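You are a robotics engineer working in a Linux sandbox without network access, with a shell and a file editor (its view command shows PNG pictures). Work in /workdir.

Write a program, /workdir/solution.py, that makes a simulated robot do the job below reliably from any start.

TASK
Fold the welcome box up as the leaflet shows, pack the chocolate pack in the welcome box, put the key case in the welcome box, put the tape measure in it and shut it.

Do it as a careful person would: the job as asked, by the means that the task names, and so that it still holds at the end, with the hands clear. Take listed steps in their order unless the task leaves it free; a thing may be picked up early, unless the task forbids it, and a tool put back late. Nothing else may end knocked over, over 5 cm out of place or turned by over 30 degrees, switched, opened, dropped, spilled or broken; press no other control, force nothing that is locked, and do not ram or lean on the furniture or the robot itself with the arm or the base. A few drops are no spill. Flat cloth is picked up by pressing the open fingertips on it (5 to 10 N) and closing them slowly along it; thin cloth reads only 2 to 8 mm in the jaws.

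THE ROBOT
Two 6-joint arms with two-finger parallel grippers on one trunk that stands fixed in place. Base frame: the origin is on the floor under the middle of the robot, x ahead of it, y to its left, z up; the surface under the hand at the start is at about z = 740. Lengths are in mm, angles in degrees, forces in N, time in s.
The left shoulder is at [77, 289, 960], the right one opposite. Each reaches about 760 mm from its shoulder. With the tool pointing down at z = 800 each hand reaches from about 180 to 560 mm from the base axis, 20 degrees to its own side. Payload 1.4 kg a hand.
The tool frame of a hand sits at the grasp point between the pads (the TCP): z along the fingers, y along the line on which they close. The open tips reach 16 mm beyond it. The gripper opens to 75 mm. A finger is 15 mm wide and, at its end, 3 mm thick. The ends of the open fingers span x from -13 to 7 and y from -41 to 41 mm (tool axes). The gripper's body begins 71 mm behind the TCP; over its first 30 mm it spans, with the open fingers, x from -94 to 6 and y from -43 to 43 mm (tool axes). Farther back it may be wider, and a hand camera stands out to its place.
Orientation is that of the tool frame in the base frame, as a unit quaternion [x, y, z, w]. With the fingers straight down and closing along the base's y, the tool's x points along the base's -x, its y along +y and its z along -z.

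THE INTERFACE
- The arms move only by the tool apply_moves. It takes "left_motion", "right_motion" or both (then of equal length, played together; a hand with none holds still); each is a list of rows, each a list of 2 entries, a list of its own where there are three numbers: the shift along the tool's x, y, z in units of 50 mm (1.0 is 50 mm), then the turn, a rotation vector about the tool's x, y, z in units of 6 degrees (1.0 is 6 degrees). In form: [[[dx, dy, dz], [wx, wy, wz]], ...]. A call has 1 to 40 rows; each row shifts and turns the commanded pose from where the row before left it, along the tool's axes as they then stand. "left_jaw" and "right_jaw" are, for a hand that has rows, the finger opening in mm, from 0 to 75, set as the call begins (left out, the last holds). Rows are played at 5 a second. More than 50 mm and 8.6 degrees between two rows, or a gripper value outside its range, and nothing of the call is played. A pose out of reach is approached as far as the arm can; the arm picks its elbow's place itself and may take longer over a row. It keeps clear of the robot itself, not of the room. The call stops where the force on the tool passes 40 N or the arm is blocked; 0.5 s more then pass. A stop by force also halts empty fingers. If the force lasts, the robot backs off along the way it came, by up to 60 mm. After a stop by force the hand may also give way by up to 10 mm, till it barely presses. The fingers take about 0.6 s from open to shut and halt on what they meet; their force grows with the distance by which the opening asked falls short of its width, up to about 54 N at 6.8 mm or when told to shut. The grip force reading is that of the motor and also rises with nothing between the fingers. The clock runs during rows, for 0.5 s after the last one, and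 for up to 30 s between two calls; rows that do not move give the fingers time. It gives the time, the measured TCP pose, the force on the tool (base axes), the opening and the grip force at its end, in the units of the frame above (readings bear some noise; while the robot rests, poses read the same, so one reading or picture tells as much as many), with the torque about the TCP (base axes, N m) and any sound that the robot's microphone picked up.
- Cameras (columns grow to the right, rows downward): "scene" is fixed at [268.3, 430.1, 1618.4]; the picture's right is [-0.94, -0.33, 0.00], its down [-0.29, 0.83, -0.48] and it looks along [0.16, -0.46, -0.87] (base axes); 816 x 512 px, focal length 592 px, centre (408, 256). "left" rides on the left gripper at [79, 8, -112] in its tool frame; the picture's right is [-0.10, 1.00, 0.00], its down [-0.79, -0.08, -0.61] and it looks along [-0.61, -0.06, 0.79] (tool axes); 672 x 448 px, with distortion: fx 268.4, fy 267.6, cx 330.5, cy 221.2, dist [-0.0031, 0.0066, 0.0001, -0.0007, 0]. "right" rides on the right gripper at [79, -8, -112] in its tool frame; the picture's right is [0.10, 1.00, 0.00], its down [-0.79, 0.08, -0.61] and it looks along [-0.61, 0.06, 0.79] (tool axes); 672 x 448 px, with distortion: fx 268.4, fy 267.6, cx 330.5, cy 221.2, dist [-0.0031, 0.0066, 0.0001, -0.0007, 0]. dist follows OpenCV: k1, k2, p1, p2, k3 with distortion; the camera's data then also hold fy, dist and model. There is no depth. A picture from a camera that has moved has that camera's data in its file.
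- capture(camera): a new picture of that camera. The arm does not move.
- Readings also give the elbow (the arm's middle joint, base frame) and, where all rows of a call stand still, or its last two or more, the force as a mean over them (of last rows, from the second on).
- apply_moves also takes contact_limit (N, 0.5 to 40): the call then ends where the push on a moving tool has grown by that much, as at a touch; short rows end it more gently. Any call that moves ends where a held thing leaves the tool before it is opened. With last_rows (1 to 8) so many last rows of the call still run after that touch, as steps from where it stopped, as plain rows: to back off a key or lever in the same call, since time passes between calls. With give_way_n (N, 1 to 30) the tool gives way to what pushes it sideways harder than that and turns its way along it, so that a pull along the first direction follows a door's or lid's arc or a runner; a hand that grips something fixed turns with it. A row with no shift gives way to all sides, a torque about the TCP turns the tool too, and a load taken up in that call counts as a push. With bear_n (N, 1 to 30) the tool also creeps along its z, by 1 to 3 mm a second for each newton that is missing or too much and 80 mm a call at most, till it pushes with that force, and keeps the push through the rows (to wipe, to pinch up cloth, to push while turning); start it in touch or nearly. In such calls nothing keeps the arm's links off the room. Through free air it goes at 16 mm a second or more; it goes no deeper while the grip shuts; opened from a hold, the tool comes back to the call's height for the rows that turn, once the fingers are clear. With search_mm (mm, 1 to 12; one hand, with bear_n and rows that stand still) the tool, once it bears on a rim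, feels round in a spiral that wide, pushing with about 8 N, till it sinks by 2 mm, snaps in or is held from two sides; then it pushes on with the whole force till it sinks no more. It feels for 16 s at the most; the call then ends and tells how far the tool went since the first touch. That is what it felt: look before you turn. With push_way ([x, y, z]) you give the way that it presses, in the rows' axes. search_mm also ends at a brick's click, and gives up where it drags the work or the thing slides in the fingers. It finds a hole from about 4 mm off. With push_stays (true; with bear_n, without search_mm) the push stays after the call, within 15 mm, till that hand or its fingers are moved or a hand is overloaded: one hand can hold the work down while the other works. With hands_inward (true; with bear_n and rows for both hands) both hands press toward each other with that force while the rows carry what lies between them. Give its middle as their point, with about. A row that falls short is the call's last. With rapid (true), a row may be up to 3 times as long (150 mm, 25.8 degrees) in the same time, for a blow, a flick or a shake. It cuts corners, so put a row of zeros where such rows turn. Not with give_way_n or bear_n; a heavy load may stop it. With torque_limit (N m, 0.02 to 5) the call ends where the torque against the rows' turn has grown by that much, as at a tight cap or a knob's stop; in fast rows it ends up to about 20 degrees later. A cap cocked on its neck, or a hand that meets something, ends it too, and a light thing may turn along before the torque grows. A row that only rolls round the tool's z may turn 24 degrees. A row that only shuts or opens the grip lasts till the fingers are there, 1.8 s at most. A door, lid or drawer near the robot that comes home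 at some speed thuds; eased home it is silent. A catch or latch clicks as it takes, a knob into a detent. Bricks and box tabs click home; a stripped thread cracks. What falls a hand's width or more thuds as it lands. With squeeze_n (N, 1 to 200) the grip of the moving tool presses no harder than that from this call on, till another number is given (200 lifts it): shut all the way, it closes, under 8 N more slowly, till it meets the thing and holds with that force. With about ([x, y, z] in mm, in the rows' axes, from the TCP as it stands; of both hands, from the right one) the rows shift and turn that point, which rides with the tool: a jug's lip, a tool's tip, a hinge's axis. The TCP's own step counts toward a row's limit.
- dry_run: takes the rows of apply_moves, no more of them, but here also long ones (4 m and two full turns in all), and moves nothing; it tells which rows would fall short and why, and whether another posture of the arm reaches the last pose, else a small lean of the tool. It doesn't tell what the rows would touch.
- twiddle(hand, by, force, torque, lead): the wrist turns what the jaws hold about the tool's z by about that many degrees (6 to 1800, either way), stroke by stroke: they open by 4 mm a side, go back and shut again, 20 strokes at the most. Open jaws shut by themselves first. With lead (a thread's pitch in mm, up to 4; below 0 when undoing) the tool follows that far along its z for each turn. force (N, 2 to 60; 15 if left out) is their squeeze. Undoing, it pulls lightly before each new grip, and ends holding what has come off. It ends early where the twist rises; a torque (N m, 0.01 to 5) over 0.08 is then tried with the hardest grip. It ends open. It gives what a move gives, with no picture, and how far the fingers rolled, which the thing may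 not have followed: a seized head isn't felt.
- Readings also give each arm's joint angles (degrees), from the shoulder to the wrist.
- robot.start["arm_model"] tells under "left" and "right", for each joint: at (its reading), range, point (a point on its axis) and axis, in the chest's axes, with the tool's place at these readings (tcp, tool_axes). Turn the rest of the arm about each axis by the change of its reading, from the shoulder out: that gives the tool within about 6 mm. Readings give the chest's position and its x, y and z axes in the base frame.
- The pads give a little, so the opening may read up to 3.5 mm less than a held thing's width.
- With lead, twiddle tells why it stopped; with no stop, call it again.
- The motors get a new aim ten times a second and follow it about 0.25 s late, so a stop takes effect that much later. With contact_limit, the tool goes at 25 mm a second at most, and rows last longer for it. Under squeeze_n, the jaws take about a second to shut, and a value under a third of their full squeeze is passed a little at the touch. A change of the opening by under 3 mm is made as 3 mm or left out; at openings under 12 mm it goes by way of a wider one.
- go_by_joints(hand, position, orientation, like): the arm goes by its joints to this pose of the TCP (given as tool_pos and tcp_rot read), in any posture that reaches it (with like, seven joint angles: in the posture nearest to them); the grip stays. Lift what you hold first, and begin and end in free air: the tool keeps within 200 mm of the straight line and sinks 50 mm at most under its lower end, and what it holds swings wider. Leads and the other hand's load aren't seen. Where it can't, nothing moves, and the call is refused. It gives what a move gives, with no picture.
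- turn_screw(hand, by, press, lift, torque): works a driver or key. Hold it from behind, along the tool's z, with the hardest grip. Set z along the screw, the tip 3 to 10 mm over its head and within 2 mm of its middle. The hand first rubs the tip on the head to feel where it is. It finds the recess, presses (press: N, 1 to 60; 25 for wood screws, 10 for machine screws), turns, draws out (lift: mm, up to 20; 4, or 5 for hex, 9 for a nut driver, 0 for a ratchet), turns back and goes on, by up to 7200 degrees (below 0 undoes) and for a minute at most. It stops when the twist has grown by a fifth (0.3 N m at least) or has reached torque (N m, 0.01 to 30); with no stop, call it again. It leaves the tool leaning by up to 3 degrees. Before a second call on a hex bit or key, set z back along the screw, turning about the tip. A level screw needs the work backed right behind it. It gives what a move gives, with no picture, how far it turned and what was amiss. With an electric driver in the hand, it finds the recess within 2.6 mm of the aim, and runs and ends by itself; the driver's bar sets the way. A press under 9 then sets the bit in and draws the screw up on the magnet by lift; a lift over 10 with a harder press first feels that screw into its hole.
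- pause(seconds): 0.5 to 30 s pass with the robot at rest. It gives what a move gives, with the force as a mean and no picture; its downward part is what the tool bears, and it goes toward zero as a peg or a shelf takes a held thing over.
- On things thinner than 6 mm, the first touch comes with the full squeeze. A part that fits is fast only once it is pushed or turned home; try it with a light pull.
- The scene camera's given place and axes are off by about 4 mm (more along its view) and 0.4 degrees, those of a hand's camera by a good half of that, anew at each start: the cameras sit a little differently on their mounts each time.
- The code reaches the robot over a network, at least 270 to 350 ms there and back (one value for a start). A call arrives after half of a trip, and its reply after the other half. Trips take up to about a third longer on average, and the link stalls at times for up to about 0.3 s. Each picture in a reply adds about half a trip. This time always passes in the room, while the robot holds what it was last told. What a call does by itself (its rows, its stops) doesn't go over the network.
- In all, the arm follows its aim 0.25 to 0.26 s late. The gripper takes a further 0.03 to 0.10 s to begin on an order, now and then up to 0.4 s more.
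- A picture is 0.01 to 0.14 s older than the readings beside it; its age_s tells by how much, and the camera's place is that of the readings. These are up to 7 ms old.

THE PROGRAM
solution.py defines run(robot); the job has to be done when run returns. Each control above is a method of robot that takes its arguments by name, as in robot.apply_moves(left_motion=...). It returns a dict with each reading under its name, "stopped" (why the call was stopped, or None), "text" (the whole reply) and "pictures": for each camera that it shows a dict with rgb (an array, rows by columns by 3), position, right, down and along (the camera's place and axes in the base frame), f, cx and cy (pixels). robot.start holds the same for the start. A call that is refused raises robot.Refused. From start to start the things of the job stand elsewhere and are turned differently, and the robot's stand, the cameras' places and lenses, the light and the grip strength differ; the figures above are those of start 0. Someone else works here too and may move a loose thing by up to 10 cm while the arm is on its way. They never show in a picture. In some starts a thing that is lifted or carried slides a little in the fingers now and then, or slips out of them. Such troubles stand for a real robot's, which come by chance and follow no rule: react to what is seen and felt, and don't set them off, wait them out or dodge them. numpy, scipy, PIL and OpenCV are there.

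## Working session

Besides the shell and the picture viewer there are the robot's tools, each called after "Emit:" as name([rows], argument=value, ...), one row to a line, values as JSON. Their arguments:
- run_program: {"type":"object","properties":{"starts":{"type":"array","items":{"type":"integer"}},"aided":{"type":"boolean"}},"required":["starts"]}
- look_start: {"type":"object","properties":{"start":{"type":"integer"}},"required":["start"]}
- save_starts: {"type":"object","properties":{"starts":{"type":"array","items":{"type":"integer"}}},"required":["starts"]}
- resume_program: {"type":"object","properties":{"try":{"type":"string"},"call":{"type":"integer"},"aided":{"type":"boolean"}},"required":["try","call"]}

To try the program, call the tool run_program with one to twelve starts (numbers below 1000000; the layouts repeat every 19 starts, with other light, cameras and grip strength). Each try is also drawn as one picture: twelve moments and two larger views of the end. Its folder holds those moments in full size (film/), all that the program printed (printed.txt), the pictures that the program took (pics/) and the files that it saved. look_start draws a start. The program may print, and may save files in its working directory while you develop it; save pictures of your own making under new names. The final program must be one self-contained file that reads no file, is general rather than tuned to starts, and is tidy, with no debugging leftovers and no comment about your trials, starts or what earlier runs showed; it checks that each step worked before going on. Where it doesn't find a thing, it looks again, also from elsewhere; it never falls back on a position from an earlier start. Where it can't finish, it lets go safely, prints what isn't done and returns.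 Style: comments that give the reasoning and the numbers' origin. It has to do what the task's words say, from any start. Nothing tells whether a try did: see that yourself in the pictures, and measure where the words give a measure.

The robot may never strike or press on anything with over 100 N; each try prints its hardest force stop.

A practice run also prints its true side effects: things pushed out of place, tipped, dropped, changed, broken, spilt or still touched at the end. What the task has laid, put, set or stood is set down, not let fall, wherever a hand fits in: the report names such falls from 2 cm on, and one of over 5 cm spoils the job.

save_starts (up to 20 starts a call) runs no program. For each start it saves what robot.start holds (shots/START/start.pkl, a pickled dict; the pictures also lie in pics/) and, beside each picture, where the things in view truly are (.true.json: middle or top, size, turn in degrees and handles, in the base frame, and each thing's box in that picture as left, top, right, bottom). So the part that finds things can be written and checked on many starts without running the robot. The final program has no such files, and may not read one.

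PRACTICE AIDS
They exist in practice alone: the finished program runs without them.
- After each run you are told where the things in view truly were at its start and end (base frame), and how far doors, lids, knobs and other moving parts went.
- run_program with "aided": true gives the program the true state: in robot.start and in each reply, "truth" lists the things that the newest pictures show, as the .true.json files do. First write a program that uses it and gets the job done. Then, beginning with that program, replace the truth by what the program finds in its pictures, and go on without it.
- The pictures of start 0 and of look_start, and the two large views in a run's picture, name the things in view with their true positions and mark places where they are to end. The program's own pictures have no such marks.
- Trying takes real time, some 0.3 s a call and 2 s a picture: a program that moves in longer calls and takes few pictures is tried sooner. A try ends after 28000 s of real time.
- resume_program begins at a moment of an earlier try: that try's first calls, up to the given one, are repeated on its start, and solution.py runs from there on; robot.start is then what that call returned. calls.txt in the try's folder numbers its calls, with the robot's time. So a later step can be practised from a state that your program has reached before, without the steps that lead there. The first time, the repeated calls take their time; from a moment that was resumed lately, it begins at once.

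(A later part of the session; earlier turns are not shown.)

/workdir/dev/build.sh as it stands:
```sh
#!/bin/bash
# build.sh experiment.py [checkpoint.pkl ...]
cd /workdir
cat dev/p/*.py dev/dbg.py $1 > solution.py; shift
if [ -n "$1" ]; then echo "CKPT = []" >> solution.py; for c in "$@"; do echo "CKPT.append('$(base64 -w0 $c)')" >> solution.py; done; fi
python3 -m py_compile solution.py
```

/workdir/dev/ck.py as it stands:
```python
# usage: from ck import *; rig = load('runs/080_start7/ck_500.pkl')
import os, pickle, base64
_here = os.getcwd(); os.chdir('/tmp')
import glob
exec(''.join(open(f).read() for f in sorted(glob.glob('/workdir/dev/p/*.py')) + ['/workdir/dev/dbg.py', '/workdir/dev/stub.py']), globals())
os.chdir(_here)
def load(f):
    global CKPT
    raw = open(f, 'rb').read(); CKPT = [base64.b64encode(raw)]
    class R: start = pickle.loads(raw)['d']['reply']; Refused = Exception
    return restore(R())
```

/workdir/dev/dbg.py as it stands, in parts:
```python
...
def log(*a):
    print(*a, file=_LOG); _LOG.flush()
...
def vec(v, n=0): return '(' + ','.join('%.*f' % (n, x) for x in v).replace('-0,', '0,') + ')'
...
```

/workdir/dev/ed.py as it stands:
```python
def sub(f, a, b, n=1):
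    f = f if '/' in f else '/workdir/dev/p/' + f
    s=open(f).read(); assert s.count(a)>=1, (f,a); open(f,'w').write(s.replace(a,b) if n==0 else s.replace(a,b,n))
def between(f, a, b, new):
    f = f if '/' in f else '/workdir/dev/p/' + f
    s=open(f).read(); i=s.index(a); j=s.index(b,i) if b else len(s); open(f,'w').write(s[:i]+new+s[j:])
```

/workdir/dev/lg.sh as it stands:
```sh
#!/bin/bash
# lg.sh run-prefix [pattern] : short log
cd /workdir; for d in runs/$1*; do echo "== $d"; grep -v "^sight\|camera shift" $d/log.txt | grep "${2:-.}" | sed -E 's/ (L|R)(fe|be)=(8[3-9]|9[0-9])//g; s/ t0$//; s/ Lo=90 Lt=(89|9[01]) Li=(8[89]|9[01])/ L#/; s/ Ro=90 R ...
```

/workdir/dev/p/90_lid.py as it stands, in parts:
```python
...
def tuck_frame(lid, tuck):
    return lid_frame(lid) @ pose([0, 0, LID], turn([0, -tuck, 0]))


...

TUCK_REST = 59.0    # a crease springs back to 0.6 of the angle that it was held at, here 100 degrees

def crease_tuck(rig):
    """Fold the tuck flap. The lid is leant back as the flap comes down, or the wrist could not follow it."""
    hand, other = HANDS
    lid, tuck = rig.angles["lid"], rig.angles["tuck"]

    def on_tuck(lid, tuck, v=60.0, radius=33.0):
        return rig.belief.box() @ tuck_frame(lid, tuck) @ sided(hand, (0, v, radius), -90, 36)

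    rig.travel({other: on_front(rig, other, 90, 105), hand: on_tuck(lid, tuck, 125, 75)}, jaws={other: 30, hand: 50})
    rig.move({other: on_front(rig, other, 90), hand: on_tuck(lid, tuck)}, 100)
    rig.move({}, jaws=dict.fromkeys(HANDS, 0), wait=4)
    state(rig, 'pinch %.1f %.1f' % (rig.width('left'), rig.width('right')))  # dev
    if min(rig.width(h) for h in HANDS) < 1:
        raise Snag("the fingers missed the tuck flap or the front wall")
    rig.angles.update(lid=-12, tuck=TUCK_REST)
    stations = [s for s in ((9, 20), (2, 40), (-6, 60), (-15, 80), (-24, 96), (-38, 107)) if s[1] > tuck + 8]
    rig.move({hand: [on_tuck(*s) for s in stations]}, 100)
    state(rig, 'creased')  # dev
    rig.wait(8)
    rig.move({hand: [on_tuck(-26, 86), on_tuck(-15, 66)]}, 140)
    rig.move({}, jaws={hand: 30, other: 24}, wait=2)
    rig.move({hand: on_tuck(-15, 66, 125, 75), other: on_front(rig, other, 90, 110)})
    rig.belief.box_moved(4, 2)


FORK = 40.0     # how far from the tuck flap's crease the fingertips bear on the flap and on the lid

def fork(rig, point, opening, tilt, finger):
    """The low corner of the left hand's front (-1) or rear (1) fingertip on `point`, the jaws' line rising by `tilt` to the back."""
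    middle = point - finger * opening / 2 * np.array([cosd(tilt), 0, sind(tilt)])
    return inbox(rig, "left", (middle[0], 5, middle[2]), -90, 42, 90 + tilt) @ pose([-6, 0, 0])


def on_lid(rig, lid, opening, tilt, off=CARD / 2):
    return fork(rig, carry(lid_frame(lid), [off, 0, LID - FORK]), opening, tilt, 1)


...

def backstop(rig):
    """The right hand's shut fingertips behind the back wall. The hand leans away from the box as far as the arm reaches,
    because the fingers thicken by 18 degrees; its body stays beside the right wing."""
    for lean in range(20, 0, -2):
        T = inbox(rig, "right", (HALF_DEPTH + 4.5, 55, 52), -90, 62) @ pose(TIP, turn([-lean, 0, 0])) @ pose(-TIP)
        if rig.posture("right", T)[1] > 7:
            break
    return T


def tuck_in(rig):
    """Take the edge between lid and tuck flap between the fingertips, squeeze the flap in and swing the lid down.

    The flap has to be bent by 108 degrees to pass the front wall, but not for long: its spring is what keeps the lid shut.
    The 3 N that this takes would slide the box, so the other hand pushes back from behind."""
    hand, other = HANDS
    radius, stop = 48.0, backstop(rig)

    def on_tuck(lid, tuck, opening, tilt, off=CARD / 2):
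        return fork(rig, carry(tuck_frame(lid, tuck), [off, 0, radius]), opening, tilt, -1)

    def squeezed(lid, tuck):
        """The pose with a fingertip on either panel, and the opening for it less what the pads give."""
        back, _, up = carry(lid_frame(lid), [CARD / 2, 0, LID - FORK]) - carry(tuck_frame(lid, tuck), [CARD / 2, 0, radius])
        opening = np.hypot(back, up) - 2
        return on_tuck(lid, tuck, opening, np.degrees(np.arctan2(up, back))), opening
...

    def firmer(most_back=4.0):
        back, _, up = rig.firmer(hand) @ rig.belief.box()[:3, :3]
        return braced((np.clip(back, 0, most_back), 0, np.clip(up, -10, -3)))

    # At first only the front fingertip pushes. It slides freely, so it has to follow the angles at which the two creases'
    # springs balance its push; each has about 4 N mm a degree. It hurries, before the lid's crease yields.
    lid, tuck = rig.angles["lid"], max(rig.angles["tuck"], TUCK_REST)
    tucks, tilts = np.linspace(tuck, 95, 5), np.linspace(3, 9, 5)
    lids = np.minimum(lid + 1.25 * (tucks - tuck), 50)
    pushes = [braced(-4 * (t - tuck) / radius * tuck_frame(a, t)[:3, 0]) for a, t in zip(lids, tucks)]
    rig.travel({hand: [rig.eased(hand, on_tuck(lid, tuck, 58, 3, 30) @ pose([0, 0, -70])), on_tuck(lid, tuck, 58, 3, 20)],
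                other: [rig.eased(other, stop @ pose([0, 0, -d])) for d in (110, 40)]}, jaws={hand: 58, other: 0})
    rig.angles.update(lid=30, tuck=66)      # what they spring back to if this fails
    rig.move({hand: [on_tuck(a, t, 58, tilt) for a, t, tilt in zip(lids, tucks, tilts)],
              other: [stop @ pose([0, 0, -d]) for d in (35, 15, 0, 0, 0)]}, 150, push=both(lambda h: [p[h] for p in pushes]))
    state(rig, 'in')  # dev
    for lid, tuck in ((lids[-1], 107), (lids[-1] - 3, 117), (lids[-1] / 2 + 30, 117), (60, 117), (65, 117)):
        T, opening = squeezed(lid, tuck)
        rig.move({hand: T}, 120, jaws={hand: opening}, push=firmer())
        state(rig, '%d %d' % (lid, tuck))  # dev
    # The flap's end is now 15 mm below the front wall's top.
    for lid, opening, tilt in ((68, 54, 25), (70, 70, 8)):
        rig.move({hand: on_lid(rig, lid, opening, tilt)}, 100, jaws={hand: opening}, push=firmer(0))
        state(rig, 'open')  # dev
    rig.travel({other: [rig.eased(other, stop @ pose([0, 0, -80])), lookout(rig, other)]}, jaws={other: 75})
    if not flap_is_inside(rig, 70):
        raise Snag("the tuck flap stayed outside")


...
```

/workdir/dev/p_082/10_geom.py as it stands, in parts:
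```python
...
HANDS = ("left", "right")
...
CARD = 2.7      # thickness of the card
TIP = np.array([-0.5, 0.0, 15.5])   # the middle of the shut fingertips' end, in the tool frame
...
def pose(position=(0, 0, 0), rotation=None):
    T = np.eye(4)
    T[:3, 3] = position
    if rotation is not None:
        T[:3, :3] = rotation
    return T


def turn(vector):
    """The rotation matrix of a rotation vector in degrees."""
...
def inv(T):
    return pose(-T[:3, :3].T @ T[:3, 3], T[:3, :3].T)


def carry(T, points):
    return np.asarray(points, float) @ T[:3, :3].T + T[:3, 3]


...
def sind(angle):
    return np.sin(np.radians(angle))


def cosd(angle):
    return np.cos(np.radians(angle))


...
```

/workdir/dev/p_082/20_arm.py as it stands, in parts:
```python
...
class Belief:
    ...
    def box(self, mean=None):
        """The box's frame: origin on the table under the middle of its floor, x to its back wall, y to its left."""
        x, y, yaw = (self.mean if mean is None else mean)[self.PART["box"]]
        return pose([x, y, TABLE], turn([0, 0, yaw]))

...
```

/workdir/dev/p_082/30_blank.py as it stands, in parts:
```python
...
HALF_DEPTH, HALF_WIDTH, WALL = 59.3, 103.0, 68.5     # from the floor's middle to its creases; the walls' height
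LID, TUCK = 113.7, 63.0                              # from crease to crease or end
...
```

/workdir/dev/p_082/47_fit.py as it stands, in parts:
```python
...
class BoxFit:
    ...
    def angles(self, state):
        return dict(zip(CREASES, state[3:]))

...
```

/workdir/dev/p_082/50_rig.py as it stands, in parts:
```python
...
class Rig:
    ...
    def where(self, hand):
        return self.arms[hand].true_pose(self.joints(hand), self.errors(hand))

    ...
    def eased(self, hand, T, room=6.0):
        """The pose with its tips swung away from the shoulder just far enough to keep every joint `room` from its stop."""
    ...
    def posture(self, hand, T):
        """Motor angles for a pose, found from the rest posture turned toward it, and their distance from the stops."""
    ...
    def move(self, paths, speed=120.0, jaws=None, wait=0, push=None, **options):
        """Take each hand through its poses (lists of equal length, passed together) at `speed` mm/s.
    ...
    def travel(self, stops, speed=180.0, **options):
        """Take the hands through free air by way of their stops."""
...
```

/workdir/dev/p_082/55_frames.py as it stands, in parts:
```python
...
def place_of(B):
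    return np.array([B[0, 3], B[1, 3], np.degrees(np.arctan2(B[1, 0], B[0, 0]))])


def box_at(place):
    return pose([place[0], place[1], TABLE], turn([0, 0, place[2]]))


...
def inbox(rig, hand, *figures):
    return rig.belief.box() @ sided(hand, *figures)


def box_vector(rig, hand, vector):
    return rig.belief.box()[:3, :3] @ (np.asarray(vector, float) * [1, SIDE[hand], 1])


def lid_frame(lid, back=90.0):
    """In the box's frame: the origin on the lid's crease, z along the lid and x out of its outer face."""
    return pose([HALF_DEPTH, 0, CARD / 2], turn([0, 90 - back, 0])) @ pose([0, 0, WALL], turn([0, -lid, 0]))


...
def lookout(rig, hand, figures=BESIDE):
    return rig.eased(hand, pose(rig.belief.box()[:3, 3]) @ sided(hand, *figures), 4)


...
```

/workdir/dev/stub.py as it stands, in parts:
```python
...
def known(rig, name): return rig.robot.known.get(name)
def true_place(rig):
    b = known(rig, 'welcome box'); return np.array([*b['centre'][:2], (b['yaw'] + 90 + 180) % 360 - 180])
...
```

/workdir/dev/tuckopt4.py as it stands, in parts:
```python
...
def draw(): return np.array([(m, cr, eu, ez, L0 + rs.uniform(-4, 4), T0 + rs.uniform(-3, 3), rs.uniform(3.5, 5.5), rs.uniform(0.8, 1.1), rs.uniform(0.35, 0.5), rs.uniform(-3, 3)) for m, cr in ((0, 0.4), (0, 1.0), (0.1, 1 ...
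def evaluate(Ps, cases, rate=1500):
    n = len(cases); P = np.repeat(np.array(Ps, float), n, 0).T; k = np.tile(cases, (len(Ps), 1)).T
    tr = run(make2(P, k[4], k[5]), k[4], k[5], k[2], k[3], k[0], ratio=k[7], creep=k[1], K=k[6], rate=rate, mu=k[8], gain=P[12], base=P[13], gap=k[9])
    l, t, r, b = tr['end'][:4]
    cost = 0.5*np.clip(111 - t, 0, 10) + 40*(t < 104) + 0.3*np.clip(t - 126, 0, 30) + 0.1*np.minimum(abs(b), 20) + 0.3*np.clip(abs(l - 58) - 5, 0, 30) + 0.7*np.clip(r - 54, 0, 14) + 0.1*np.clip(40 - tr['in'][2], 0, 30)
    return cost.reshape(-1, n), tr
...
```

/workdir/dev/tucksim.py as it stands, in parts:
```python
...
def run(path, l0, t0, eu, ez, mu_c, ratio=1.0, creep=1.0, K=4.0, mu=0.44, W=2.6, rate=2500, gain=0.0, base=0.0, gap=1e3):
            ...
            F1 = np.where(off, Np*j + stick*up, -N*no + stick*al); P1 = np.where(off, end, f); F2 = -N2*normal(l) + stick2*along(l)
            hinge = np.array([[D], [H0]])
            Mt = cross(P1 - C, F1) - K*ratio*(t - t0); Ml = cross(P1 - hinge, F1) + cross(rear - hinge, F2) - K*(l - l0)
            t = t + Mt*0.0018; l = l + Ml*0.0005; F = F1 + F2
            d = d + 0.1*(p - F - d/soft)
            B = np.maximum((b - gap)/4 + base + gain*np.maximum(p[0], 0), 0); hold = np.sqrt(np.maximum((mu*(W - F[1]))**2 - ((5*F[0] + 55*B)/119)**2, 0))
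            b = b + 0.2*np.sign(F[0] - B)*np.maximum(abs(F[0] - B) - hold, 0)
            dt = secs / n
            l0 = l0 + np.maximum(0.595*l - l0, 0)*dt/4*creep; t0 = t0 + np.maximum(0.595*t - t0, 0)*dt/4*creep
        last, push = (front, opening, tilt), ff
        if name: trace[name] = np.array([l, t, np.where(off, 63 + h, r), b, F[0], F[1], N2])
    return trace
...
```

```bash
cd /workdir && cat > /tmp/r.py <<'E'
import sys; sys.path.insert(0,'/workdir/dev')
from ck import *
rig = load('runs/080_start7/ck_478.pkl')
def bs(lean, v=55, u=4.5, z=52, p=62): return inbox(rig, "right", (HALF_DEPTH + u, v, z), -90, p) @ pose(TIP, turn([-lean, 0, 0])) @ pose(-TIP)
for x,y,w in ((395,0,0),(405,0,0),(425,0,0),(425,12,5),(425,-12,-5),(445,0,0),(455,10,4)):
  rig.belief.mean[-3:] = [x, y, w]
  for p in (56,62):
    for lean in range(20,0,-2):
        if rig.posture('right', bs(lean,p=p))[1] > 7: break
    print(x,y,w,p,lean, [(round(rig.posture('right', T)[1]), ) for T in (bs(lean,p=p), bs(lean-2,90,10,56,p), bs(lean/2,130,10,75,p), bs(0,150,5,110,p-10))], np.round(rig.posture('right', bs(lean,p=p))[0]))
E
python3 /tmp/r.py
```

```text
395 0 0 56 20 [(22,), (20,), (25,), (39,)] [ 16.  62.  62.  66.  33. -91.]
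395 0 0 62 20 [(20,), (15,), (19,), (37,)] [ 15.  64.  62.  68.  28. -97.]
405 0 0 56 20 [(19,), (17,), (25,), (39,)] [ 16.  65.  56.  69.  34. -92.]
405 0 0 62 20 [(16,), (13,), (19,), (37,)] [ 14.  67.  56.  72.  28. -98.]
425 0 0 56 18 [(14,), (17,), (26,), (39,)] [ 15.  68.  50.  70.  34. -90.]
425 0 0 62 18 [(14,), (14,), (20,), (36,)] [ 14.  69.  50.  72.  28. -95.]
425 12 5 56 14 [(10,), (13,), (23,), (34,)] [ 17.  69.  46.  69.  34. -89.]
425 12 5 62 14 [(10,), (11,), (18,), (32,)] [ 16.  71.  46.  71.  28. -94.]
425 -12 -5 56 20 [(23,), (22,), (29,), (43,)] [ 13.  63.  59.  64.  33. -88.]
425 -12 -5 62 20 [(23,), (20,), (24,), (37,)] [ 11.  64.  60.  65.  28. -93.]
445 0 0 56 14 [(15,), (18,), (28,), (38,)] [ 15.  67.  51.  63.  34. -84.]
445 0 0 62 14 [(15,), (17,), (23,), (36,)] [ 13.  68.  51.  63.  28. -89.]
455 10 4 56 10 [(8,), (10,), (16,), (28,)] [ 16.  70.  44.  63.  34. -83.]
455 10 4 62 10 [(9,), (10,), (15,), (28,)] [ 14.  71.  45.  63.  28. -87.]
```

```bash
cd /workdir && python3 - <<'E'
import sys; sys.path.insert(0,'dev')
from ed import *
between('90_lid.py', 'def backstop(rig):', 'def tuck_in', '''def backstop(rig, away):
    """The right hand's shut fingertips behind the back wall, or drawn `away` to the right by that share of 110 mm.

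    The hand leans away from the box as far as the arm reaches, because the fingers thicken by 18 degrees."""
    def leaning(lean, away):
        point = (HALF_DEPTH + 4.5 + 8 * away, 55 + 110 * away, 52 + 50 * away ** 2)
        return inbox(rig, "right", point, -90, 62 - 8 * away) @ pose(TIP, turn([lean * (away - 1), 0, 0])) @ pose(-TIP)

    return leaning(next((a for a in range(20, 0, -2) if rig.posture("right", leaning(a, 0))[1] > 7), 0), away)


''')
sub('90_lid.py', "    radius, stop = 48.0, backstop(rig)\n", "    radius = 48.0\n")
sub('90_lid.py', "[rig.eased(other, stop @ pose([0, 0, -d])) for d in (110, 40)]", "[backstop(rig, away) for away in (1, 0.3)]")
sub('90_lid.py', "[stop @ pose([0, 0, -d]) for d in (35, 15, 0, 0, 0)]", "[backstop(rig, away) for away in (0.3, 0.15, 0, 0, 0)]")
sub('90_lid.py', "[rig.eased(other, stop @ pose([0, 0, -80])), lookout(rig, other)]", "[backstop(rig, 0.5), backstop(rig, 1), lookout(rig, other)]")
sub('90_lid.py', ", lookout(rig, other)]}, jaws={other: 75})\n", "]})\n    rig.travel({other: lookout(rig, other)}, jaws={other: 75})\n")
sub('90_lid.py', "(-24, 96), (-38, 107)) if", "(-28, 96), (-46, 108)) if")
sub('90_lid.py', "[on_tuck(-26, 86), on_tuck(-15, 66)]", "[on_tuck(-30, 86), on_tuck(-15, 66)]")
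E
dev/build.sh dev/stub.py runs/080_start7/ck_467.pkl runs/080_start7/ck_478.pkl
```

```text
(no output)
```

Emit:
resume_program(try="080_start7", call=467, aided=true)

```text
start 7: the program ran to its end; ended at 1084 s after 38 calls; force stops 0; side effects: none; picture: runs/084_start7/film.png
truly, at the start (base frame, mm): welcome box middle [355.0, -33.0, 741.0], turned -95.0 degrees; chocolate pack middle [352.0, -375.0, 748.0], turned -70.0 degrees; welcome box inside top [359.0, -33.0, 743.0], turned -95.0 degrees; key case middle [415.0, 371.0, 748.0], turned -99.0 degrees; tape measure middle [477.0, 241.0, 748.0], turned -164.0 degrees; welcome box right outer wall middle [342.0, -170.0, 741.0], turned to -0.0 degrees (shut 90.0, open 0.0); welcome box right front ear middle [251.0, -150.0, 741.0], turned to -0.0 degrees (shut 90.0, open 0.0); welcome box right wall top middle [338.0, -208.0, 741.0], turned to 0.0 degrees (shut 90.0, open 0.0); welcome box right inner wall middle [335.0, -245.0, 741.0], turned to 0.0 degrees (shut 90.0, open 0.0); welcome box front wall middle [262.0, -24.0, 741.0], turned to 0.0 degrees (shut 90.0, open 0.0); welcome box right back ear middle [435.0, -167.0, 741.0], turned to 0.0 degrees (shut 90.0, open 0.0); welcome box left front ear middle [275.0, 101.0, 741.0], turned to -0.0 degrees (shut 90.0, open 0.0); welcome box back wall middle [448.0, -42.0, 741.0], turned to -0.0 degrees (shut 90.0, open 0.0); welcome box left inner wall middle [374.0, 179.0, 741.0], turned to 0.0 degrees (shut 90.0, open 0.0); welcome box left wall top middle [371.0, 142.0, 741.0], turned to 0.0 degrees (shut 90.0, open 0.0); welcome box left outer wall middle [367.0, 104.0, 741.0], turned to -0.0 degrees (shut 90.0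, open 0.0)
truly, at the end (base frame, mm): welcome box middle [427.0, -1.0, 741.0], turned -91.0 degrees; chocolate pack middle [429.0, 9.0, 751.0], turned 89.0 degrees; welcome box inside top [431.0, -1.0, 743.0], turned -91.0 degrees; key case middle [427.0, -1.0, 767.0], turned 89.0 degrees; tape measure middle [428.0, 0.0, 783.0], turned -4.0 degrees; welcome box right lid wing middle [469.0, -92.0, 872.0], turned to 94.8 degrees (shut 90.0, open 0.0); welcome box left lid wing middle [473.0, 88.0, 872.0], turned to 95.0 degrees (shut 90.0, open 0.0); welcome box right wall top middle [425.0, -101.0, 811.0], turned to 90.3 degrees (shut 90.0, open 0.0); welcome box left wall top middle [429.0, 99.0, 810.0], turned to 90.4 degrees (shut 90.0, open 0.0); welcome box right front ear middle [392.0, -101.0, 775.0], turned to 89.5 degrees (shut 90.0, open 0.0); welcome box right outer wall middle [425.0, -105.0, 776.0], turned to 89.6 degrees (shut 90.0, open 0.0); welcome box left outer wall middle [429.0, 102.0, 776.0], turned to 89.6 degrees (shut 90.0, open 0.0); welcome box right inner wall middle [425.0, -98.0, 777.0], turned to 89.1 degrees (shut 90.0, open 0.0); welcome box left inner wall middle [429.0, 95.0, 776.0], turned to 89.0 degrees (shut 90.0, open 0.0); welcome box tuck flap middle [483.0, -2.0, 944.0], turned to 57.8 degrees (shut 90.0, open 0.0); welcome box right back ear middle [458.0, -102.0, 775.0], turned to 89.5 degrees (shut 90.0, open 0.0)
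truly, parts that move: welcome box right outer wall turns from 90 (shut) to 0 (open) degrees: -0 at the start, -0 to 89.6 on the way, 89.6 at the end; welcome box right front ear turns from 90 (shut) to 0 (open) degrees: -0 at the start, -0 to 89.5 on the way, 89.5 at the end; welcome box right wall top turns from 90 (shut) to 0 (open) degrees: 0 at the start, 0 to 90.3 on the way, 90.3 at the end; welcome box right inner wall turns from 90 (shut) to 0 (open) degrees: 0 at the start, 0 to 89.1 on the way, 89.1 at the end; welcome box front wall turns from 90 (shut) to 0 (open) degrees: 0 at the start, 0 to 89.9 on the way, 89.7 at the end; welcome box right back ear turns from 90 (shut) to 0 (open) degrees: 0 at the start, 0 to 89.5 on the way, 89.5 at the end; welcome box left front ear turns from 90 (shut) to 0 (open) degrees: -0 at the start, -0 to 89.5 on the way, 89.5 at the end; welcome box back wall turns from 90 (shut) to 0 (open) degrees: -0 at the start, -0 to 90.7 on the way, 89.2 at the end
shutting the lid: the left hand cannot reach [500.   7. 985.] (joints [ 26.  51.  34.  72.  54. -57.]); looking again
shutting the lid: the left hand cannot reach [500.   7. 985.] (joints [ 26.  51.  34.  72.  54. -57.]); looking again
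shutting the lid: the left hand cannot reach [501.   8. 985.] (joints [ 26.  51.  34.  72.  54. -57.]); looking again
shutting the lid: the left hand cannot reach [501.   7. 985.] (joints [ 26.  51.  34.  72.  54. -57.]); looking again
gave up shutting the lid
```

```bash
cd /workdir && dev/lg.sh 084 "" 170 | sed 's/ L# Lw=9[0-9] R# Rw=9[0-9]//; s/F=90 B=9[01] //' | head -30
```

```text
== runs/084_start7
>> folding the tuck flap
#470 pinch 2.2 2.6 L (51,62,213) d(-1,2,-3) F(-0.5,0.2,0.8) R (-60,-51,48) d(0,1,-3) F(-0.5,-1.4,1.6) | lid=2 Lt=90 Li=89 Lw=95 R# Rw=95 box 422,2 y0
#471 creased L (113,59,175) d(1,-1,10) F(4.9,-2.3,-2.8) R (-56,-53,48) d(3,-1,-3) F(-0.6,0.1,-0.2) | F=90 B=84 lid=-29 tuck=98 Lt=90 Li=89 Lw=95 R# Rw=95 box 427,-1 y-1
#478 seen 2v q0.95 err (-0.2,-0.7,0.3)  | tuck=58 box 427,-1 y-1
>> shutting the lid
SNAG the left hand cannot reach [500.   7. 985.] (joints [ 26.  51.  34.  72.  54. -57.])
#486 seen 4v q0.91 err (-0.2,-0.3,0.2)  | lid=-9 tuck=58 L# Lw=95 Ro=90 Rt=90 Rw=95 box 427,-1 y-1
>> shutting the lid
SNAG the left hand cannot reach [500.   7. 985.] (joints [ 26.  51.  34.  72.  54. -57.])
#492 seen 2v q0.93 err (0.8,-0.2,0.3) Lw+4 | box 427,-1 y-1
>> shutting the lid
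SNAG the left hand cannot reach [501.   8. 985.] (joints [ 26.  51.  34.  72.  54. -57.])
#498 seen 2v q0.93 err (0.6,-0.3,0.3)  | box 427,-1 y-1
>> shutting the lid
SNAG the left hand cannot reach [501.   7. 985.] (joints [ 26.  51.  34.  72.  54. -57.])
#504 seen 2v q0.93 err (0.6,-0.4,0.3) Rw-4 | box 427,-1 y-1
GAVE UP GiveUp('shutting the lid')
end tuck=58 box 427,-1 y-1 t0 t 1084.2
```

```bash
cd /workdir && python3 - <<'E'
s=open('dev/tucksim.py').read()
s=s.replace("l0 = l0 + np.maximum(0.595*l - l0, 0)*dt/4*creep","l0 = l0 + np.maximum(np.minimum(0.595*l, l - 19) - l0, 0)*dt/4*creep")
open('dev/tucksim.py','w').write(s)
E
cat > /tmp/ev.py <<'E'
import sys; sys.path.insert(0,'/workdir/dev')
import tuckopt4 as o, numpy as np, itertools
L0,T0=o.L0,o.T0
Ps=[];names=[]
for g,r,op,t1,r2 in itertools.product((1.2,1.3),(47,),(60,63,66),(4,12),(48,51)):
    d=g*(95-T0); Ps.append([d/4,d/2,3*d/4,d,L0+d-2,L0+d-7,r,r2,40,op,12,t1,1.0,0]); names.append((g,r,op,t1,r2))
cases=np.vstack([o.draw() for _ in range(10)]); cost,tr=o.evaluate(Ps,cases,2000)
t=tr['end'][1].reshape(len(Ps),-1); r=tr['end'][2].reshape(len(Ps),-1)
for n,cs,tt,rr in zip(names,cost,t,r): print(n,'%.2f'%cs.mean(),(tt<104).sum(),(tt<80).sum(),(rr>58).sum())
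E
(python3 /tmp/ev.py 0 55 1 > /tmp/a1.txt &); python3 /tmp/ev.py 5 55 1 > /tmp/a2.txt; sleep 3; paste /tmp/a1.txt /tmp/a2.txt
cat > /tmp/r.py <<'E'
import sys; sys.path.insert(0,'/workdir/dev')
from ck import *
rig = load('runs/080_start7/ck_478.pkl')
for x,y,w in ((395,0,0),(425,0,0),(425,-12,-5),(445,0,0),(455,-10,-4)):
  rig.belief.mean[-3:] = [x, y, w]
  print(x,y,w,[[round(rig.posture('left', pose([0,dv,0]) @ fork(rig, carry(tuck_frame(l,55), [20,0,47]), 62, tilt, -1))[1]) for l in (-4,4) for tilt in (12,20)] for dv in (0,15)], 
    [round(rig.posture('left', T)[1]) for T in (fork(rig, carry(tuck_frame(65,117), [1,0,48]), 48, 44, -1), on_lid(rig,70,70,8), on_lid(rig,90,70,-10), on_lid(rig,90,70,-10,70))])
E
python3 /tmp/r.py
```

```text
(1.2, 47, 60, 4, 48) 1.78 7 1 0	(1.2, 47, 60, 4, 48) 5.21 22 5 0
(1.2, 47, 60, 4, 51) 1.68 6 1 1	(1.2, 47, 60, 4, 51) 4.40 17 3 1
(1.2, 47, 60, 12, 48) 0.89 3 0 0	(1.2, 47, 60, 12, 48) 2.28 10 1 0
(1.2, 47, 60, 12, 51) 0.82 2 0 1	(1.2, 47, 60, 12, 51) 1.70 6 1 1
(1.2, 47, 63, 4, 48) 1.32 5 1 0	(1.2, 47, 63, 4, 48) 3.86 17 1 0
(1.2, 47, 63, 4, 51) 0.89 2 1 1	(1.2, 47, 63, 4, 51) 2.95 11 1 1
(1.2, 47, 63, 12, 48) 0.72 2 0 0	(1.2, 47, 63, 12, 48) 1.37 5 1 0
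(1.2, 47, 63, 12, 51) 0.81 2 0 1	(1.2, 47, 63, 12, 51) 1.28 4 0 1
(1.2, 47, 66, 4, 48) 0.94 3 1 0	(1.2, 47, 66, 4, 48) 2.63 11 1 0
(1.2, 47, 66, 4, 51) 0.83 2 0 1	(1.2, 47, 66, 4, 51) 2.37 9 1 1
(1.2, 47, 66, 12, 48) 1.14 2 0 9	(1.2, 47, 66, 12, 48) 1.16 4 0 1
(1.2, 47, 66, 12, 51) 1.19 2 0 10	(1.2, 47, 66, 12, 51) 0.92 2 0 1
(1.3, 47, 60, 4, 48) 3.15 13 0 0	(1.3, 47, 60, 4, 48) 7.05 29 4 0
(1.3, 47, 60, 4, 51) 2.70 10 0 0	(1.3, 47, 60, 4, 51) 6.47 25 3 1
(1.3, 47, 60, 12, 48) 1.29 5 0 0	(1.3, 47, 60, 12, 48) 3.49 16 0 0
(1.3, 47, 60, 12, 51) 1.03 3 0 1	(1.3, 47, 60, 12, 51) 2.39 9 0 1
(1.3, 47, 63, 4, 48) 2.38 10 0 0	(1.3, 47, 63, 4, 48) 5.98 25 3 0
(1.3, 47, 63, 4, 51) 1.94 7 0 1	(1.3, 47, 63, 4, 51) 5.33 21 1 1
(1.3, 47, 63, 12, 48) 0.89 3 0 0	(1.3, 47, 63, 12, 48) 2.66 12 0 0
(1.3, 47, 63, 12, 51) 0.84 2 0 1	(1.3, 47, 63, 12, 51) 2.25 9 0 1
(1.3, 47, 66, 4, 48) 1.56 6 0 0	(1.3, 47, 66, 4, 48) 4.63 20 0 0
(1.3, 47, 66, 4, 51) 1.46 5 0 1	(1.3, 47, 66, 4, 51) 4.05 16 0 1
(1.3, 47, 66, 12, 48) 1.05 3 0 3	(1.3, 47, 66, 12, 48) 2.08 9 0 1
(1.3, 47, 66, 12, 51) 0.81 1 0 4	(1.3, 47, 66, 12, 51) 1.51 5 0 1
395 0 0 [[37, 48, 45, 55], [39, 50, 45, 55]] [29, 53, 49, 49]
425 0 0 [[25, 39, 35, 46], [28, 41, 37, 48]] [35, 59, 48, 45]
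425 -12 -5 [[16, 32, 28, 41], [20, 35, 31, 43]] [36, 56, 47, 39]
445 0 0 [[16, 31, 27, 40], [18, 34, 30, 42]] [38, 58, 48, 42]
455 -10 -4 [[-2, 21, 16, 32], [3, 24, 19, 34]] [42, 56, 47, 35]
```

```bash
cd /workdir && python3 - <<'E'
import sys; sys.path.insert(0,'dev')
from ed import *
old=open('dev/p_082/90_lid.py').read()
between('90_lid.py', 'TUCK_REST = ', 'FORK = 40', old[old.index('TUCK_REST = '):old.index('FORK = 40')])
sub('90_lid.py', "radius = 48.0\n", "radius = 49.0\n")
sub('90_lid.py', "    tucks, tilts = np.linspace(tuck, 95, 5), np.linspace(3, 9, 5)\n", "    tucks = np.linspace(tuck, 95, 5)\n")
sub('90_lid.py', "lid + 1.25 * (tucks - tuck), 50)", "lid + 1.22 * (tucks - tuck), 52)")
sub('90_lid.py', "on_tuck(lid, tuck, 58, 3, 30)", "on_tuck(lid, tuck, 63, 16, 30)")
sub('90_lid.py', "on_tuck(lid, tuck, 58, 3, 20)", "on_tuck(lid, tuck, 63, 16, 20)")
sub('90_lid.py', "jaws={hand: 58, other: 0}", "jaws={hand: 63, other: 0}")
sub('90_lid.py', "[on_tuck(a, t, 58, tilt) for a, t, tilt in zip(lids, tucks, tilts)]", "[on_tuck(a, t, 63, 14) for a, t in zip(lids, tucks)]")
sub('90_lid.py', "((lids[-1], 107), (lids[-1] - 3, 117), (lids[-1] / 2 + 30, 117), (60, 117), (65, 117))", "((lids[-1] - 2, 107), (lids[-1] - 6, 117), (54, 117), (60, 117), (65, 117))")
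E
dev/build.sh dev/stub.py runs/080_start7/ck_467.pkl runs/080_start7/ck_478.pkl
cat > dev/ll.sh <<'E'
#!/bin/bash
/workdir/dev/lg.sh $1 "$2" 220 | sed -E 's/ L# Lw=9[0-9] R# Rw=9[0-9]//; s/F=90 B=9[01] //; s/ (L|R)(o=90|t=(89|9[01])|i=(8[89]|9[01])|#|w=9[0-9])//g' | cut -c1-170
E
chmod +x dev/ll.sh
```

```text
(no output)
```

Emit:
resume_program(try="080_start7", call=467, aided=true)

```text
start 7: the program ran to its end; ended at 1252 s after 92 calls; force stops 0; side effects: none; picture: runs/085_start7/film.png
truly, at the start (base frame, mm): welcome box middle [355.0, -33.0, 741.0], turned -95.0 degrees; chocolate pack middle [352.0, -375.0, 748.0], turned -70.0 degrees; welcome box inside top [359.0, -33.0, 743.0], turned -95.0 degrees; key case middle [415.0, 371.0, 748.0], turned -99.0 degrees; tape measure middle [477.0, 241.0, 748.0], turned -164.0 degrees; welcome box right outer wall middle [342.0, -170.0, 741.0], turned to -0.0 degrees (shut 90.0, open 0.0); welcome box right front ear middle [251.0, -150.0, 741.0], turned to -0.0 degrees (shut 90.0, open 0.0); welcome box right wall top middle [338.0, -208.0, 741.0], turned to 0.0 degrees (shut 90.0, open 0.0); welcome box right inner wall middle [335.0, -245.0, 741.0], turned to 0.0 degrees (shut 90.0, open 0.0); welcome box front wall middle [262.0, -24.0, 741.0], turned to 0.0 degrees (shut 90.0, open 0.0); welcome box right back ear middle [435.0, -167.0, 741.0], turned to 0.0 degrees (shut 90.0, open 0.0); welcome box left front ear middle [275.0, 101.0, 741.0], turned to -0.0 degrees (shut 90.0, open 0.0); welcome box back wall middle [448.0, -42.0, 741.0], turned to -0.0 degrees (shut 90.0, open 0.0); welcome box left inner wall middle [374.0, 179.0, 741.0], turned to 0.0 degrees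 (shut 90.0, open 0.0); welcome box left wall top middle [371.0, 142.0, 741.0], turned to 0.0 degrees (shut 90.0, open 0.0); welcome box left outer wall middle [367.0, 104.0, 741.0], turned to -0.0 degrees (shut 90.0, open 0.0)
truly, at the end (base frame, mm): welcome box middle [398.0, 5.0, 741.0], turned -95.0 degrees; chocolate pack middle [405.0, 15.0, 751.0], turned 86.0 degrees; welcome box inside top [402.0, 5.0, 743.0], turned -95.0 degrees; key case middle [430.0, 3.0, 767.0], turned 85.0 degrees; tape measure middle [425.0, 3.0, 783.0], turned -5.0 degrees; welcome box right lid wing middle [397.0, -85.0, 848.0], turned to 94.6 degrees (shut 90.0, open 0.0); welcome box left lid wing middle [415.0, 94.0, 848.0], turned to 94.7 degrees (shut 90.0, open 0.0); welcome box right wall top middle [388.0, -95.0, 811.0], turned to 90.3 degrees (shut 90.0, open 0.0); welcome box left wall top middle [407.0, 105.0, 811.0], turned to 90.3 degrees (shut 90.0, open 0.0); welcome box tuck flap middle [369.0, 8.0, 908.0], turned to 64.0 degrees (shut 90.0, open 0.0); welcome box right outer wall middle [388.0, -98.0, 776.0], turned to 89.6 degrees (shut 90.0, open 0.0); welcome box left outer wall middle [407.0, 108.0, 776.0], turned to 89.6 degrees (shut 90.0, open 0.0); welcome box right inner wall middle [388.0, -91.0, 777.0], turned to 89.2 degrees (shut 90.0, open 0.0); welcome box left inner wall middle [407.0, 101.0, 777.0], turned to 89.1 degrees (shut 90.0, open 0.0); welcome box lid middle [428.0, 2.0, 860.0], turned to 30.3 degrees (shut 90.0, open 0.0); welcome box front wall middle [339.0, 11.0, 776.0], turned to 90.0 degrees (shut 90.0, open 0.0)
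truly, parts that move: welcome box right outer wall turns from 90 (shut) to 0 (open) degrees: -0 at the start, -0 to 89.6 on the way, 89.6 at the end; welcome box right front ear turns from 90 (shut) to 0 (open) degrees: -0 at the start, -0 to 89.5 on the way, 89.5 at the end; welcome box right wall top turns from 90 (shut) to 0 (open) degrees: 0 at the start, 0 to 90.3 on the way, 90.3 at the end; welcome box right inner wall turns from 90 (shut) to 0 (open) degrees: 0 at the start, 0 to 89.2 on the way, 89.2 at the end; welcome box front wall turns from 90 (shut) to 0 (open) degrees: 0 at the start, 0 to 90 on the way, 90 at the end; welcome box right back ear turns from 90 (shut) to 0 (open) degrees: 0 at the start, 0 to 89.5 on the way, 89.5 at the end; welcome box left front ear turns from 90 (shut) to 0 (open) degrees: -0 at the start, -0 to -0 on the way, -0 at the end; welcome box back wall turns from 90 (shut) to 0 (open) degrees: -0 at the start, -0 to 91.1 on the way, 89.6 at the end
gave up lifting the lid again
```

```bash
cd /workdir && dev/ll.sh 085 | head -30
```

```text
== runs/085_start7
>> folding the tuck flap
#470 pinch 2.2 2.6 L (51,62,213) d(-1,2,-3) F(-0.5,0.2,0.8) R (-60,-51,48) d(0,1,-3) F(-0.5,-1.4,1.6) | lid=2 box 422,2 y0
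#471 creased L (71,62,185) d(-2,2,3) F(4.3,-2.1,-1.3) R (-59,-51,48) d(0,1,-3) F(-0.6,-1.1,1.0) | F=90 B=86 lid=-13 tuck=93 box 423,1 y-1
#478 seen 2v q0.96 err (0.4,-0.7,0.8)  | tuck=54 box 423,1 y-1
>> shutting the lid
#480 in L (-9,2,133) d(17,1,14) F(2.0,-2.4,-5.7) R (61,-56,50) d(-3,-1,-2) F(-2.2,0.4,-0.4) | lid=26 tuck=109 box 422,1 y-1
#481 46 107 L (-4,-1,135) d(18,-2,17) F(0.2,-0.8,-6.2) R (57,-55,50) d(-6,0,-2) F(-0.0,0.5,-0.5) | lid=18 tuck=120 box 414,0 y-1
#482 42 117 L (-3,2,128) d(12,1,7) F(-0.9,-0.4,-7.7) R (62,-54,51) d(-2,1,-1) F(0.6,0.3,-0.3) | lid=20 tuck=126 box 412,1 y-1
   #483 STOP row 1 (left hand): the held thing left the tool [0.1, -0.1, -0.5] [-0.7, -0.4, -0.2]
#484 54 117 L (-23,5,102) d(0,5,-2) F(-0.9,0.0,-6.6) R (62,-54,48) d(-1,1,-4) F(0.6,-0.4,0.3) | lid=37 tuck=135 box 400,5 y-1
#485 60 117 L (-28,5,94) d(-1,5,-2) F(2.5,-2.2,-10.8) R (60,-54,48) d(-4,1,-4) F(0.1,-0.5,0.3) | lid=45 tuck=136 box 399,5 y-1
#486 65 117 L (-28,7,86) d(0,7,-2) F(6.0,-3.3,-13.3) R (48,-55,47) d(-16,0,-5) F(-0.4,0.1,0.0) | lid=51 tuck=136 box 399,5 y-1
#487 open L (-27,7,94) d(7,7,3) F(-3.2,1.3,-5.7) R (63,-54,49) d(-1,1,-3) F(0.2,-0.4,0.3) | lid=42 tuck=130 box 400,5 y-2
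#488 open L (-28,7,102) d(16,7,6) F(-4.4,2.4,-1.9) R (63,-54,49) d(-1,1,-3) F(0.3,-0.4,0.3) | lid=35 tuck=114 box 401,6 y-2
flap [    0. -2098. -3918. -8884.] [-12.   3.   3.]
#493 down L (1,2,107) d(50,2,26) F(-4.9,-1.2,-3.1) | F=90 B=89 lid=51 tuck=115 box 405,6,764 y-3 t22
   #496 STOP row 3 (left hand): the held thing left the tool [-0.8, -0.5, 0.6] [-0.5, -0.2, -0.4]
#498 left L (-47,2,148) d(2,1,-1) F(0.3,-1.5,-1.8) | lid=37 tuck=80 box 392,3 y-2
#506 seen 4v q0.90 err (1.3,-0.6,0.7) Lw+3 | lid=37 tuck=80 box 392,6 y-4
>> lifting the lid again
#509 under L (-30,44,139) d(3,-1,5) F(-1.3,0.6,0.9) | lid=37 tuck=80 box 398,5 y-6
#510 lifted L (-12,45,173) d(-2,0,1) F(4.4,-2.3,-3.2) | lid=26 tuck=74 box 398,5 y-6
#511 lifted L (24,45,205) d(-2,0,-4) F(-0.5,0.6,1.0) | lid=22 tuck=65 box 398,5,750 y-6 t9
#512 lifted L (74,45,226) d(-3,0,-6) F(-0.2,0.4,1.0) | lid=22 tuck=57 box 402,4,763 y-6 t22
#513 held L (74,45,226) d(-2,0,-6) F(-0.1,0.3,0.9) | lid=22 tuck=57 box 402,4,763 y-6 t22
#520 seen 4v q0.88 err (0.3,-0.5,0.0) Lw+4 | F=90 lid=30 tuck=64 box 397,5 y-5
>> lifting the lid again
#523 under L (-29,45,166) d(-1,0,-1) F(1.8,-0.9,-1.7) | lid=30 tuck=64 box 397,5 y-5
#524 lifted L (-3,45,193) d(-4,0,-6) F(-0.6,0.8,1.1) | lid=21 tuck=63 box 397,5 y-5
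```

```bash
cd /workdir && cat > dev/e40.py <<'E'
def probe(rig, label, opening):
    a = {k: known(rig, 'welcome box ' + k)['now'] for k in ('lid', 'tuck flap', 'back wall')}
    l, t = a['lid'] + a['back wall'] - 90, a['tuck flap']
    B = rig.gauge @ box_at(true_place(rig)); T = inv(B) @ rig.where('left')
    tips = carry(T, [[5.5, s * opening / 2, 15.5] for s in (1, -1)]); tips = tips[np.argsort(tips[:, 0])]
    f = carry(inv(tuck_frame(l, t)), tips[0]); r = carry(inv(lid_frame(l)), tips[1]); F = B[:3, :3].T @ rig.load('left'); G = tuck_frame(l, t)[:3, :3].T @ F
    d = tips[1] - tips[0]
    log('%s l=%.0f t=%.0f r=%.0f off=%.0f | rear d=%.0f off=%.0f | tilt %.0f N=%.1f C=%.1f F%s R%s box %s' % (label, l, t, f[2], f[0], LID - r[2], r[0], np.degrees(np.arctan2(d[2], d[0])), -G[0], -G[2], vec(F, 1), vec(B[:3, :3].T @ rig.load('right'), 1), vec(place_of(B) - place_of(rig.belief.box()))))
def trial(rig, stations, radius=45.0, opening=75, speed=70):
    hand, other = HANDS
    def on_tuck(lid, tuck, tilt, off=CARD / 2): return fork(rig, carry(tuck_frame(lid, tuck), [off, 0, radius]), opening, tilt, -1)
    l0, t0, tilt = stations[0]
    rig.travel({hand: [rig.eased(hand, on_tuck(l0, t0, tilt, 30) @ pose([0, 0, -70])), on_tuck(l0, t0, tilt, 20)], other: [backstop(rig, a) for a in (1, 0.3)]}, jaws={hand: opening, other: 0})
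    rig.move({other: backstop(rig, 0)})
    for l, t, tilt in stations:
        N = 4 * (t - t0) / radius; C = (N * (radius + LID * cosd(t)) - 4 * min(l - l0, 19 + 0.3 * (l - l0))) / (LID * sind(t))
        p = tuck_frame(l, t)[:3, :3] @ [-N, 0, -C]
        rig.move({hand: on_tuck(l, t, tilt)}, speed, push={hand: box_vector(rig, hand, p), other: box_vector(rig, other, (-max(p[0] - 0.5, 0), 0, 0))})
        probe(rig, '(%d,%d,%d)' % (l, t, tilt), opening)
def job(rig):
    if rig.angles['lid'] < 20: trial(rig, [(0, 54, 16), (11, 59, 10), (20, 64, 2), (27, 69, -6), (32, 76, -8), (35, 85, -4), (37, 95, 6), (40, 104, 14), (45, 112, 22), (54, 114, 30), (64, 114, 36)])
    else: trial(rig, [(45, 56, -15), (47, 61, -15), (48, 67, -12), (48, 75, -6), (48, 85, 2), (48, 95, 10), (48, 104, 18), (50, 112, 26), (56, 114, 32), (64, 114, 36)])
E
cat dev/stub.py dev/e40.py > /tmp/x.py; dev/build.sh /tmp/x.py runs/080_start7/ck_478.pkl runs/080_start7/ck_500.pkl
```

```text
(no output)
```

Emit:
resume_program(try="080_start7", call=478, aided=true)

```text
start 7: the program ran to its end; ended at 1067 s after 13 calls; force stops 0; side effects: welcome box back is still touched; welcome box lid is still touched; welcome box flap is still touched; picture: runs/086_start7/film.png
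truly, at the start (base frame, mm): welcome box middle [355.0, -33.0, 741.0], turned -95.0 degrees; chocolate pack middle [352.0, -375.0, 748.0], turned -70.0 degrees; welcome box inside top [359.0, -33.0, 743.0], turned -95.0 degrees; key case middle [415.0, 371.0, 748.0], turned -99.0 degrees; tape measure middle [477.0, 241.0, 748.0], turned -164.0 degrees; welcome box right outer wall middle [342.0, -170.0, 741.0], turned to -0.0 degrees (shut 90.0, open 0.0); welcome box right front ear middle [251.0, -150.0, 741.0], turned to -0.0 degrees (shut 90.0, open 0.0); welcome box right wall top middle [338.0, -208.0, 741.0], turned to 0.0 degrees (shut 90.0, open 0.0); welcome box right inner wall middle [335.0, -245.0, 741.0], turned to 0.0 degrees (shut 90.0, open 0.0); welcome box front wall middle [262.0, -24.0, 741.0], turned to 0.0 degrees (shut 90.0, open 0.0); welcome box right back ear middle [435.0, -167.0, 741.0], turned to 0.0 degrees (shut 90.0, open 0.0); welcome box left front ear middle [275.0, 101.0, 741.0], turned to -0.0 degrees (shut 90.0, open 0.0); welcome box back wall middle [448.0, -42.0, 741.0], turned to -0.0 degrees (shut 90.0, open 0.0); welcome box left inner wall middle [374.0, 179.0, 741.0], turned to 0.0 degrees (shut 90.0, open 0.0); welcome box left wall top middle [371.0, 142.0, 741.0], turned to 0.0 degrees (shut 90.0, open 0.0); welcome box left outer wall middle [367.0, 104.0, 741.0], turned to -0.0 degrees (shut 90.0, open 0.0)
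truly, at the end (base frame, mm): welcome box middle [412.0, 5.0, 741.0], turned -95.0 degrees; chocolate pack middle [414.0, 16.0, 751.0], turned 85.0 degrees; welcome box inside top [416.0, 5.0, 743.0], turned -95.0 degrees; key case middle [412.0, 5.0, 767.0], turned 85.0 degrees; tape measure middle [413.0, 6.0, 783.0], turned -9.0 degrees; welcome box lid middle [451.0, 2.0, 865.0], turned to 17.4 degrees (shut 90.0, open 0.0); welcome box tuck flap middle [403.0, 6.0, 910.0], turned to 88.9 degrees (shut 90.0, open 0.0); welcome box right back ear middle [434.0, -97.0, 774.0], turned to 89.5 degrees (shut 90.0, open 0.0); welcome box right inner wall middle [403.0, -91.0, 776.0], turned to 89.1 degrees (shut 90.0, open 0.0); welcome box left lid wing middle [435.0, 93.0, 857.0], turned to 94.9 degrees (shut 90.0, open 0.0); welcome box back wall middle [470.0, 0.0, 776.0], turned to 91.1 degrees (shut 90.0, open 0.0); welcome box right wall top middle [403.0, -94.0, 811.0], turned to 90.3 degrees (shut 90.0, open 0.0); welcome box right outer wall middle [402.0, -98.0, 776.0], turned to 89.6 degrees (shut 90.0, open 0.0); welcome box right lid wing middle [418.0, -86.0, 857.0], turned to 94.7 degrees (shut 90.0, open 0.0); welcome box left wall top middle [421.0, 105.0, 810.0], turned to 90.4 degrees (shut 90.0, open 0.0); welcome box front wall middle [353.0, 11.0, 776.0], turned to 89.9 degrees (shut 90.0, open 0.0)
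truly, parts that move: welcome box right outer wall turns from 90 (shut) to 0 (open) degrees: -0 at the start, -0 to 89.6 on the way, 89.6 at the end; welcome box right front ear turns from 90 (shut) to 0 (open) degrees: -0 at the start, -0 to -0 on the way, -0 at the end; welcome box right wall top turns from 90 (shut) to 0 (open) degrees: 0 at the start, 0 to 90.3 on the way, 90.3 at the end; welcome box right inner wall turns from 90 (shut) to 0 (open) degrees: 0 at the start, 0 to 89.1 on the way, 89.1 at the end; welcome box front wall turns from 90 (shut) to 0 (open) degrees: 0 at the start, 0 to 89.9 on the way, 89.9 at the end; welcome box right back ear turns from 90 (shut) to 0 (open) degrees: 0 at the start, 0 to 89.5 on the way, 89.5 at the end; welcome box left front ear turns from 90 (shut) to 0 (open) degrees: -0 at the start, -0 to -0 on the way, -0 at the end; welcome box back wall turns from 90 (shut) to 0 (open) degrees: -0 at the start, -0 to 91.1 on the way, 91.1 at the end
```

```bash
cd /workdir && dev/ll.sh 086 | head -30
```

```text
== runs/086_start7
(0,54,16) l=1 t=54 r=42 off=6 | rear d=-48 off=41 | tilt 16 N=0.6 C=1.0 F(0.5,-0.7,-1.1) R(-1.2,-0.6,0.7) box (-2,3,0)
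(11,59,10) l=11 t=58 r=43 off=4 | rear d=-26 off=41 | tilt 10 N=0.8 C=0.2 F(-0.1,-0.4,-0.8) R(-1.2,-0.7,0.7) box (-2,3,0)
(20,64,2) l=18 t=66 r=43 off=3 | rear d=-1 off=34 | tilt 3 N=1.2 C=0.0 F(-0.1,-0.5,-1.2) R(-1.2,-0.6,0.7) box (-2,3,0)
(27,69,-6) l=25 t=72 r=42 off=3 | rear d=22 off=25 | tilt -5 N=1.4 C=-0.2 F(-0.1,-0.4,-1.4) R(-1.1,-0.6,0.6) box (-2,3,0)
(32,76,-8) l=24 t=89 r=56 off=3 | rear d=36 off=8 | tilt -8 N=2.0 C=-0.1 F(0.7,-0.5,-1.9) R(-0.4,0.4,-0.4) box (-2,3,0)
(35,85,-4) l=27 t=98 r=56 off=3 | rear d=43 off=9 | tilt -4 N=4.0 C=-0.9 F(1.5,-1.3,-3.9) R(-1.0,-0.2,0.1) box (-2,3,0)
(37,95,6) l=27 t=110 r=55 off=3 | rear d=41 off=18 | tilt 7 N=5.0 C=-2.1 F(2.2,-1.9,-5.0) R(-1.7,-0.1,-0.0) box (-2,3,0)
(40,104,14) l=10 t=69 r=48 off=-69 | rear d=39 off=5 | tilt 16 N=2.9 C=2.6 F(2.1,-1.6,-3.4) R(-1.8,-0.0,-0.2) box (-6,4,-2)
(45,112,22) l=12 t=79 r=48 off=-70 | rear d=41 off=12 | tilt 26 N=0.8 C=0.6 F(0.6,-0.3,-0.8) R(-1.4,0.0,-0.4) box (-11,5,-5)
(54,114,30) l=16 t=84 r=47 off=-71 | rear d=41 off=16 | tilt 35 N=1.6 C=0.5 F(0.7,-0.9,-1.5) R(-1.2,0.5,-0.9) box (-12,5,-5)
(64,114,36) l=18 t=89 r=47 off=-71 | rear d=40 off=19 | tilt 43 N=1.3 C=-0.3 F(0.1,-1.1,-1.3) R(-2.2,-0.1,-0.3) box (-12,5,-5)
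end lid=17 tuck=89 box 412,5 y-5 t0 t 1066.8
```

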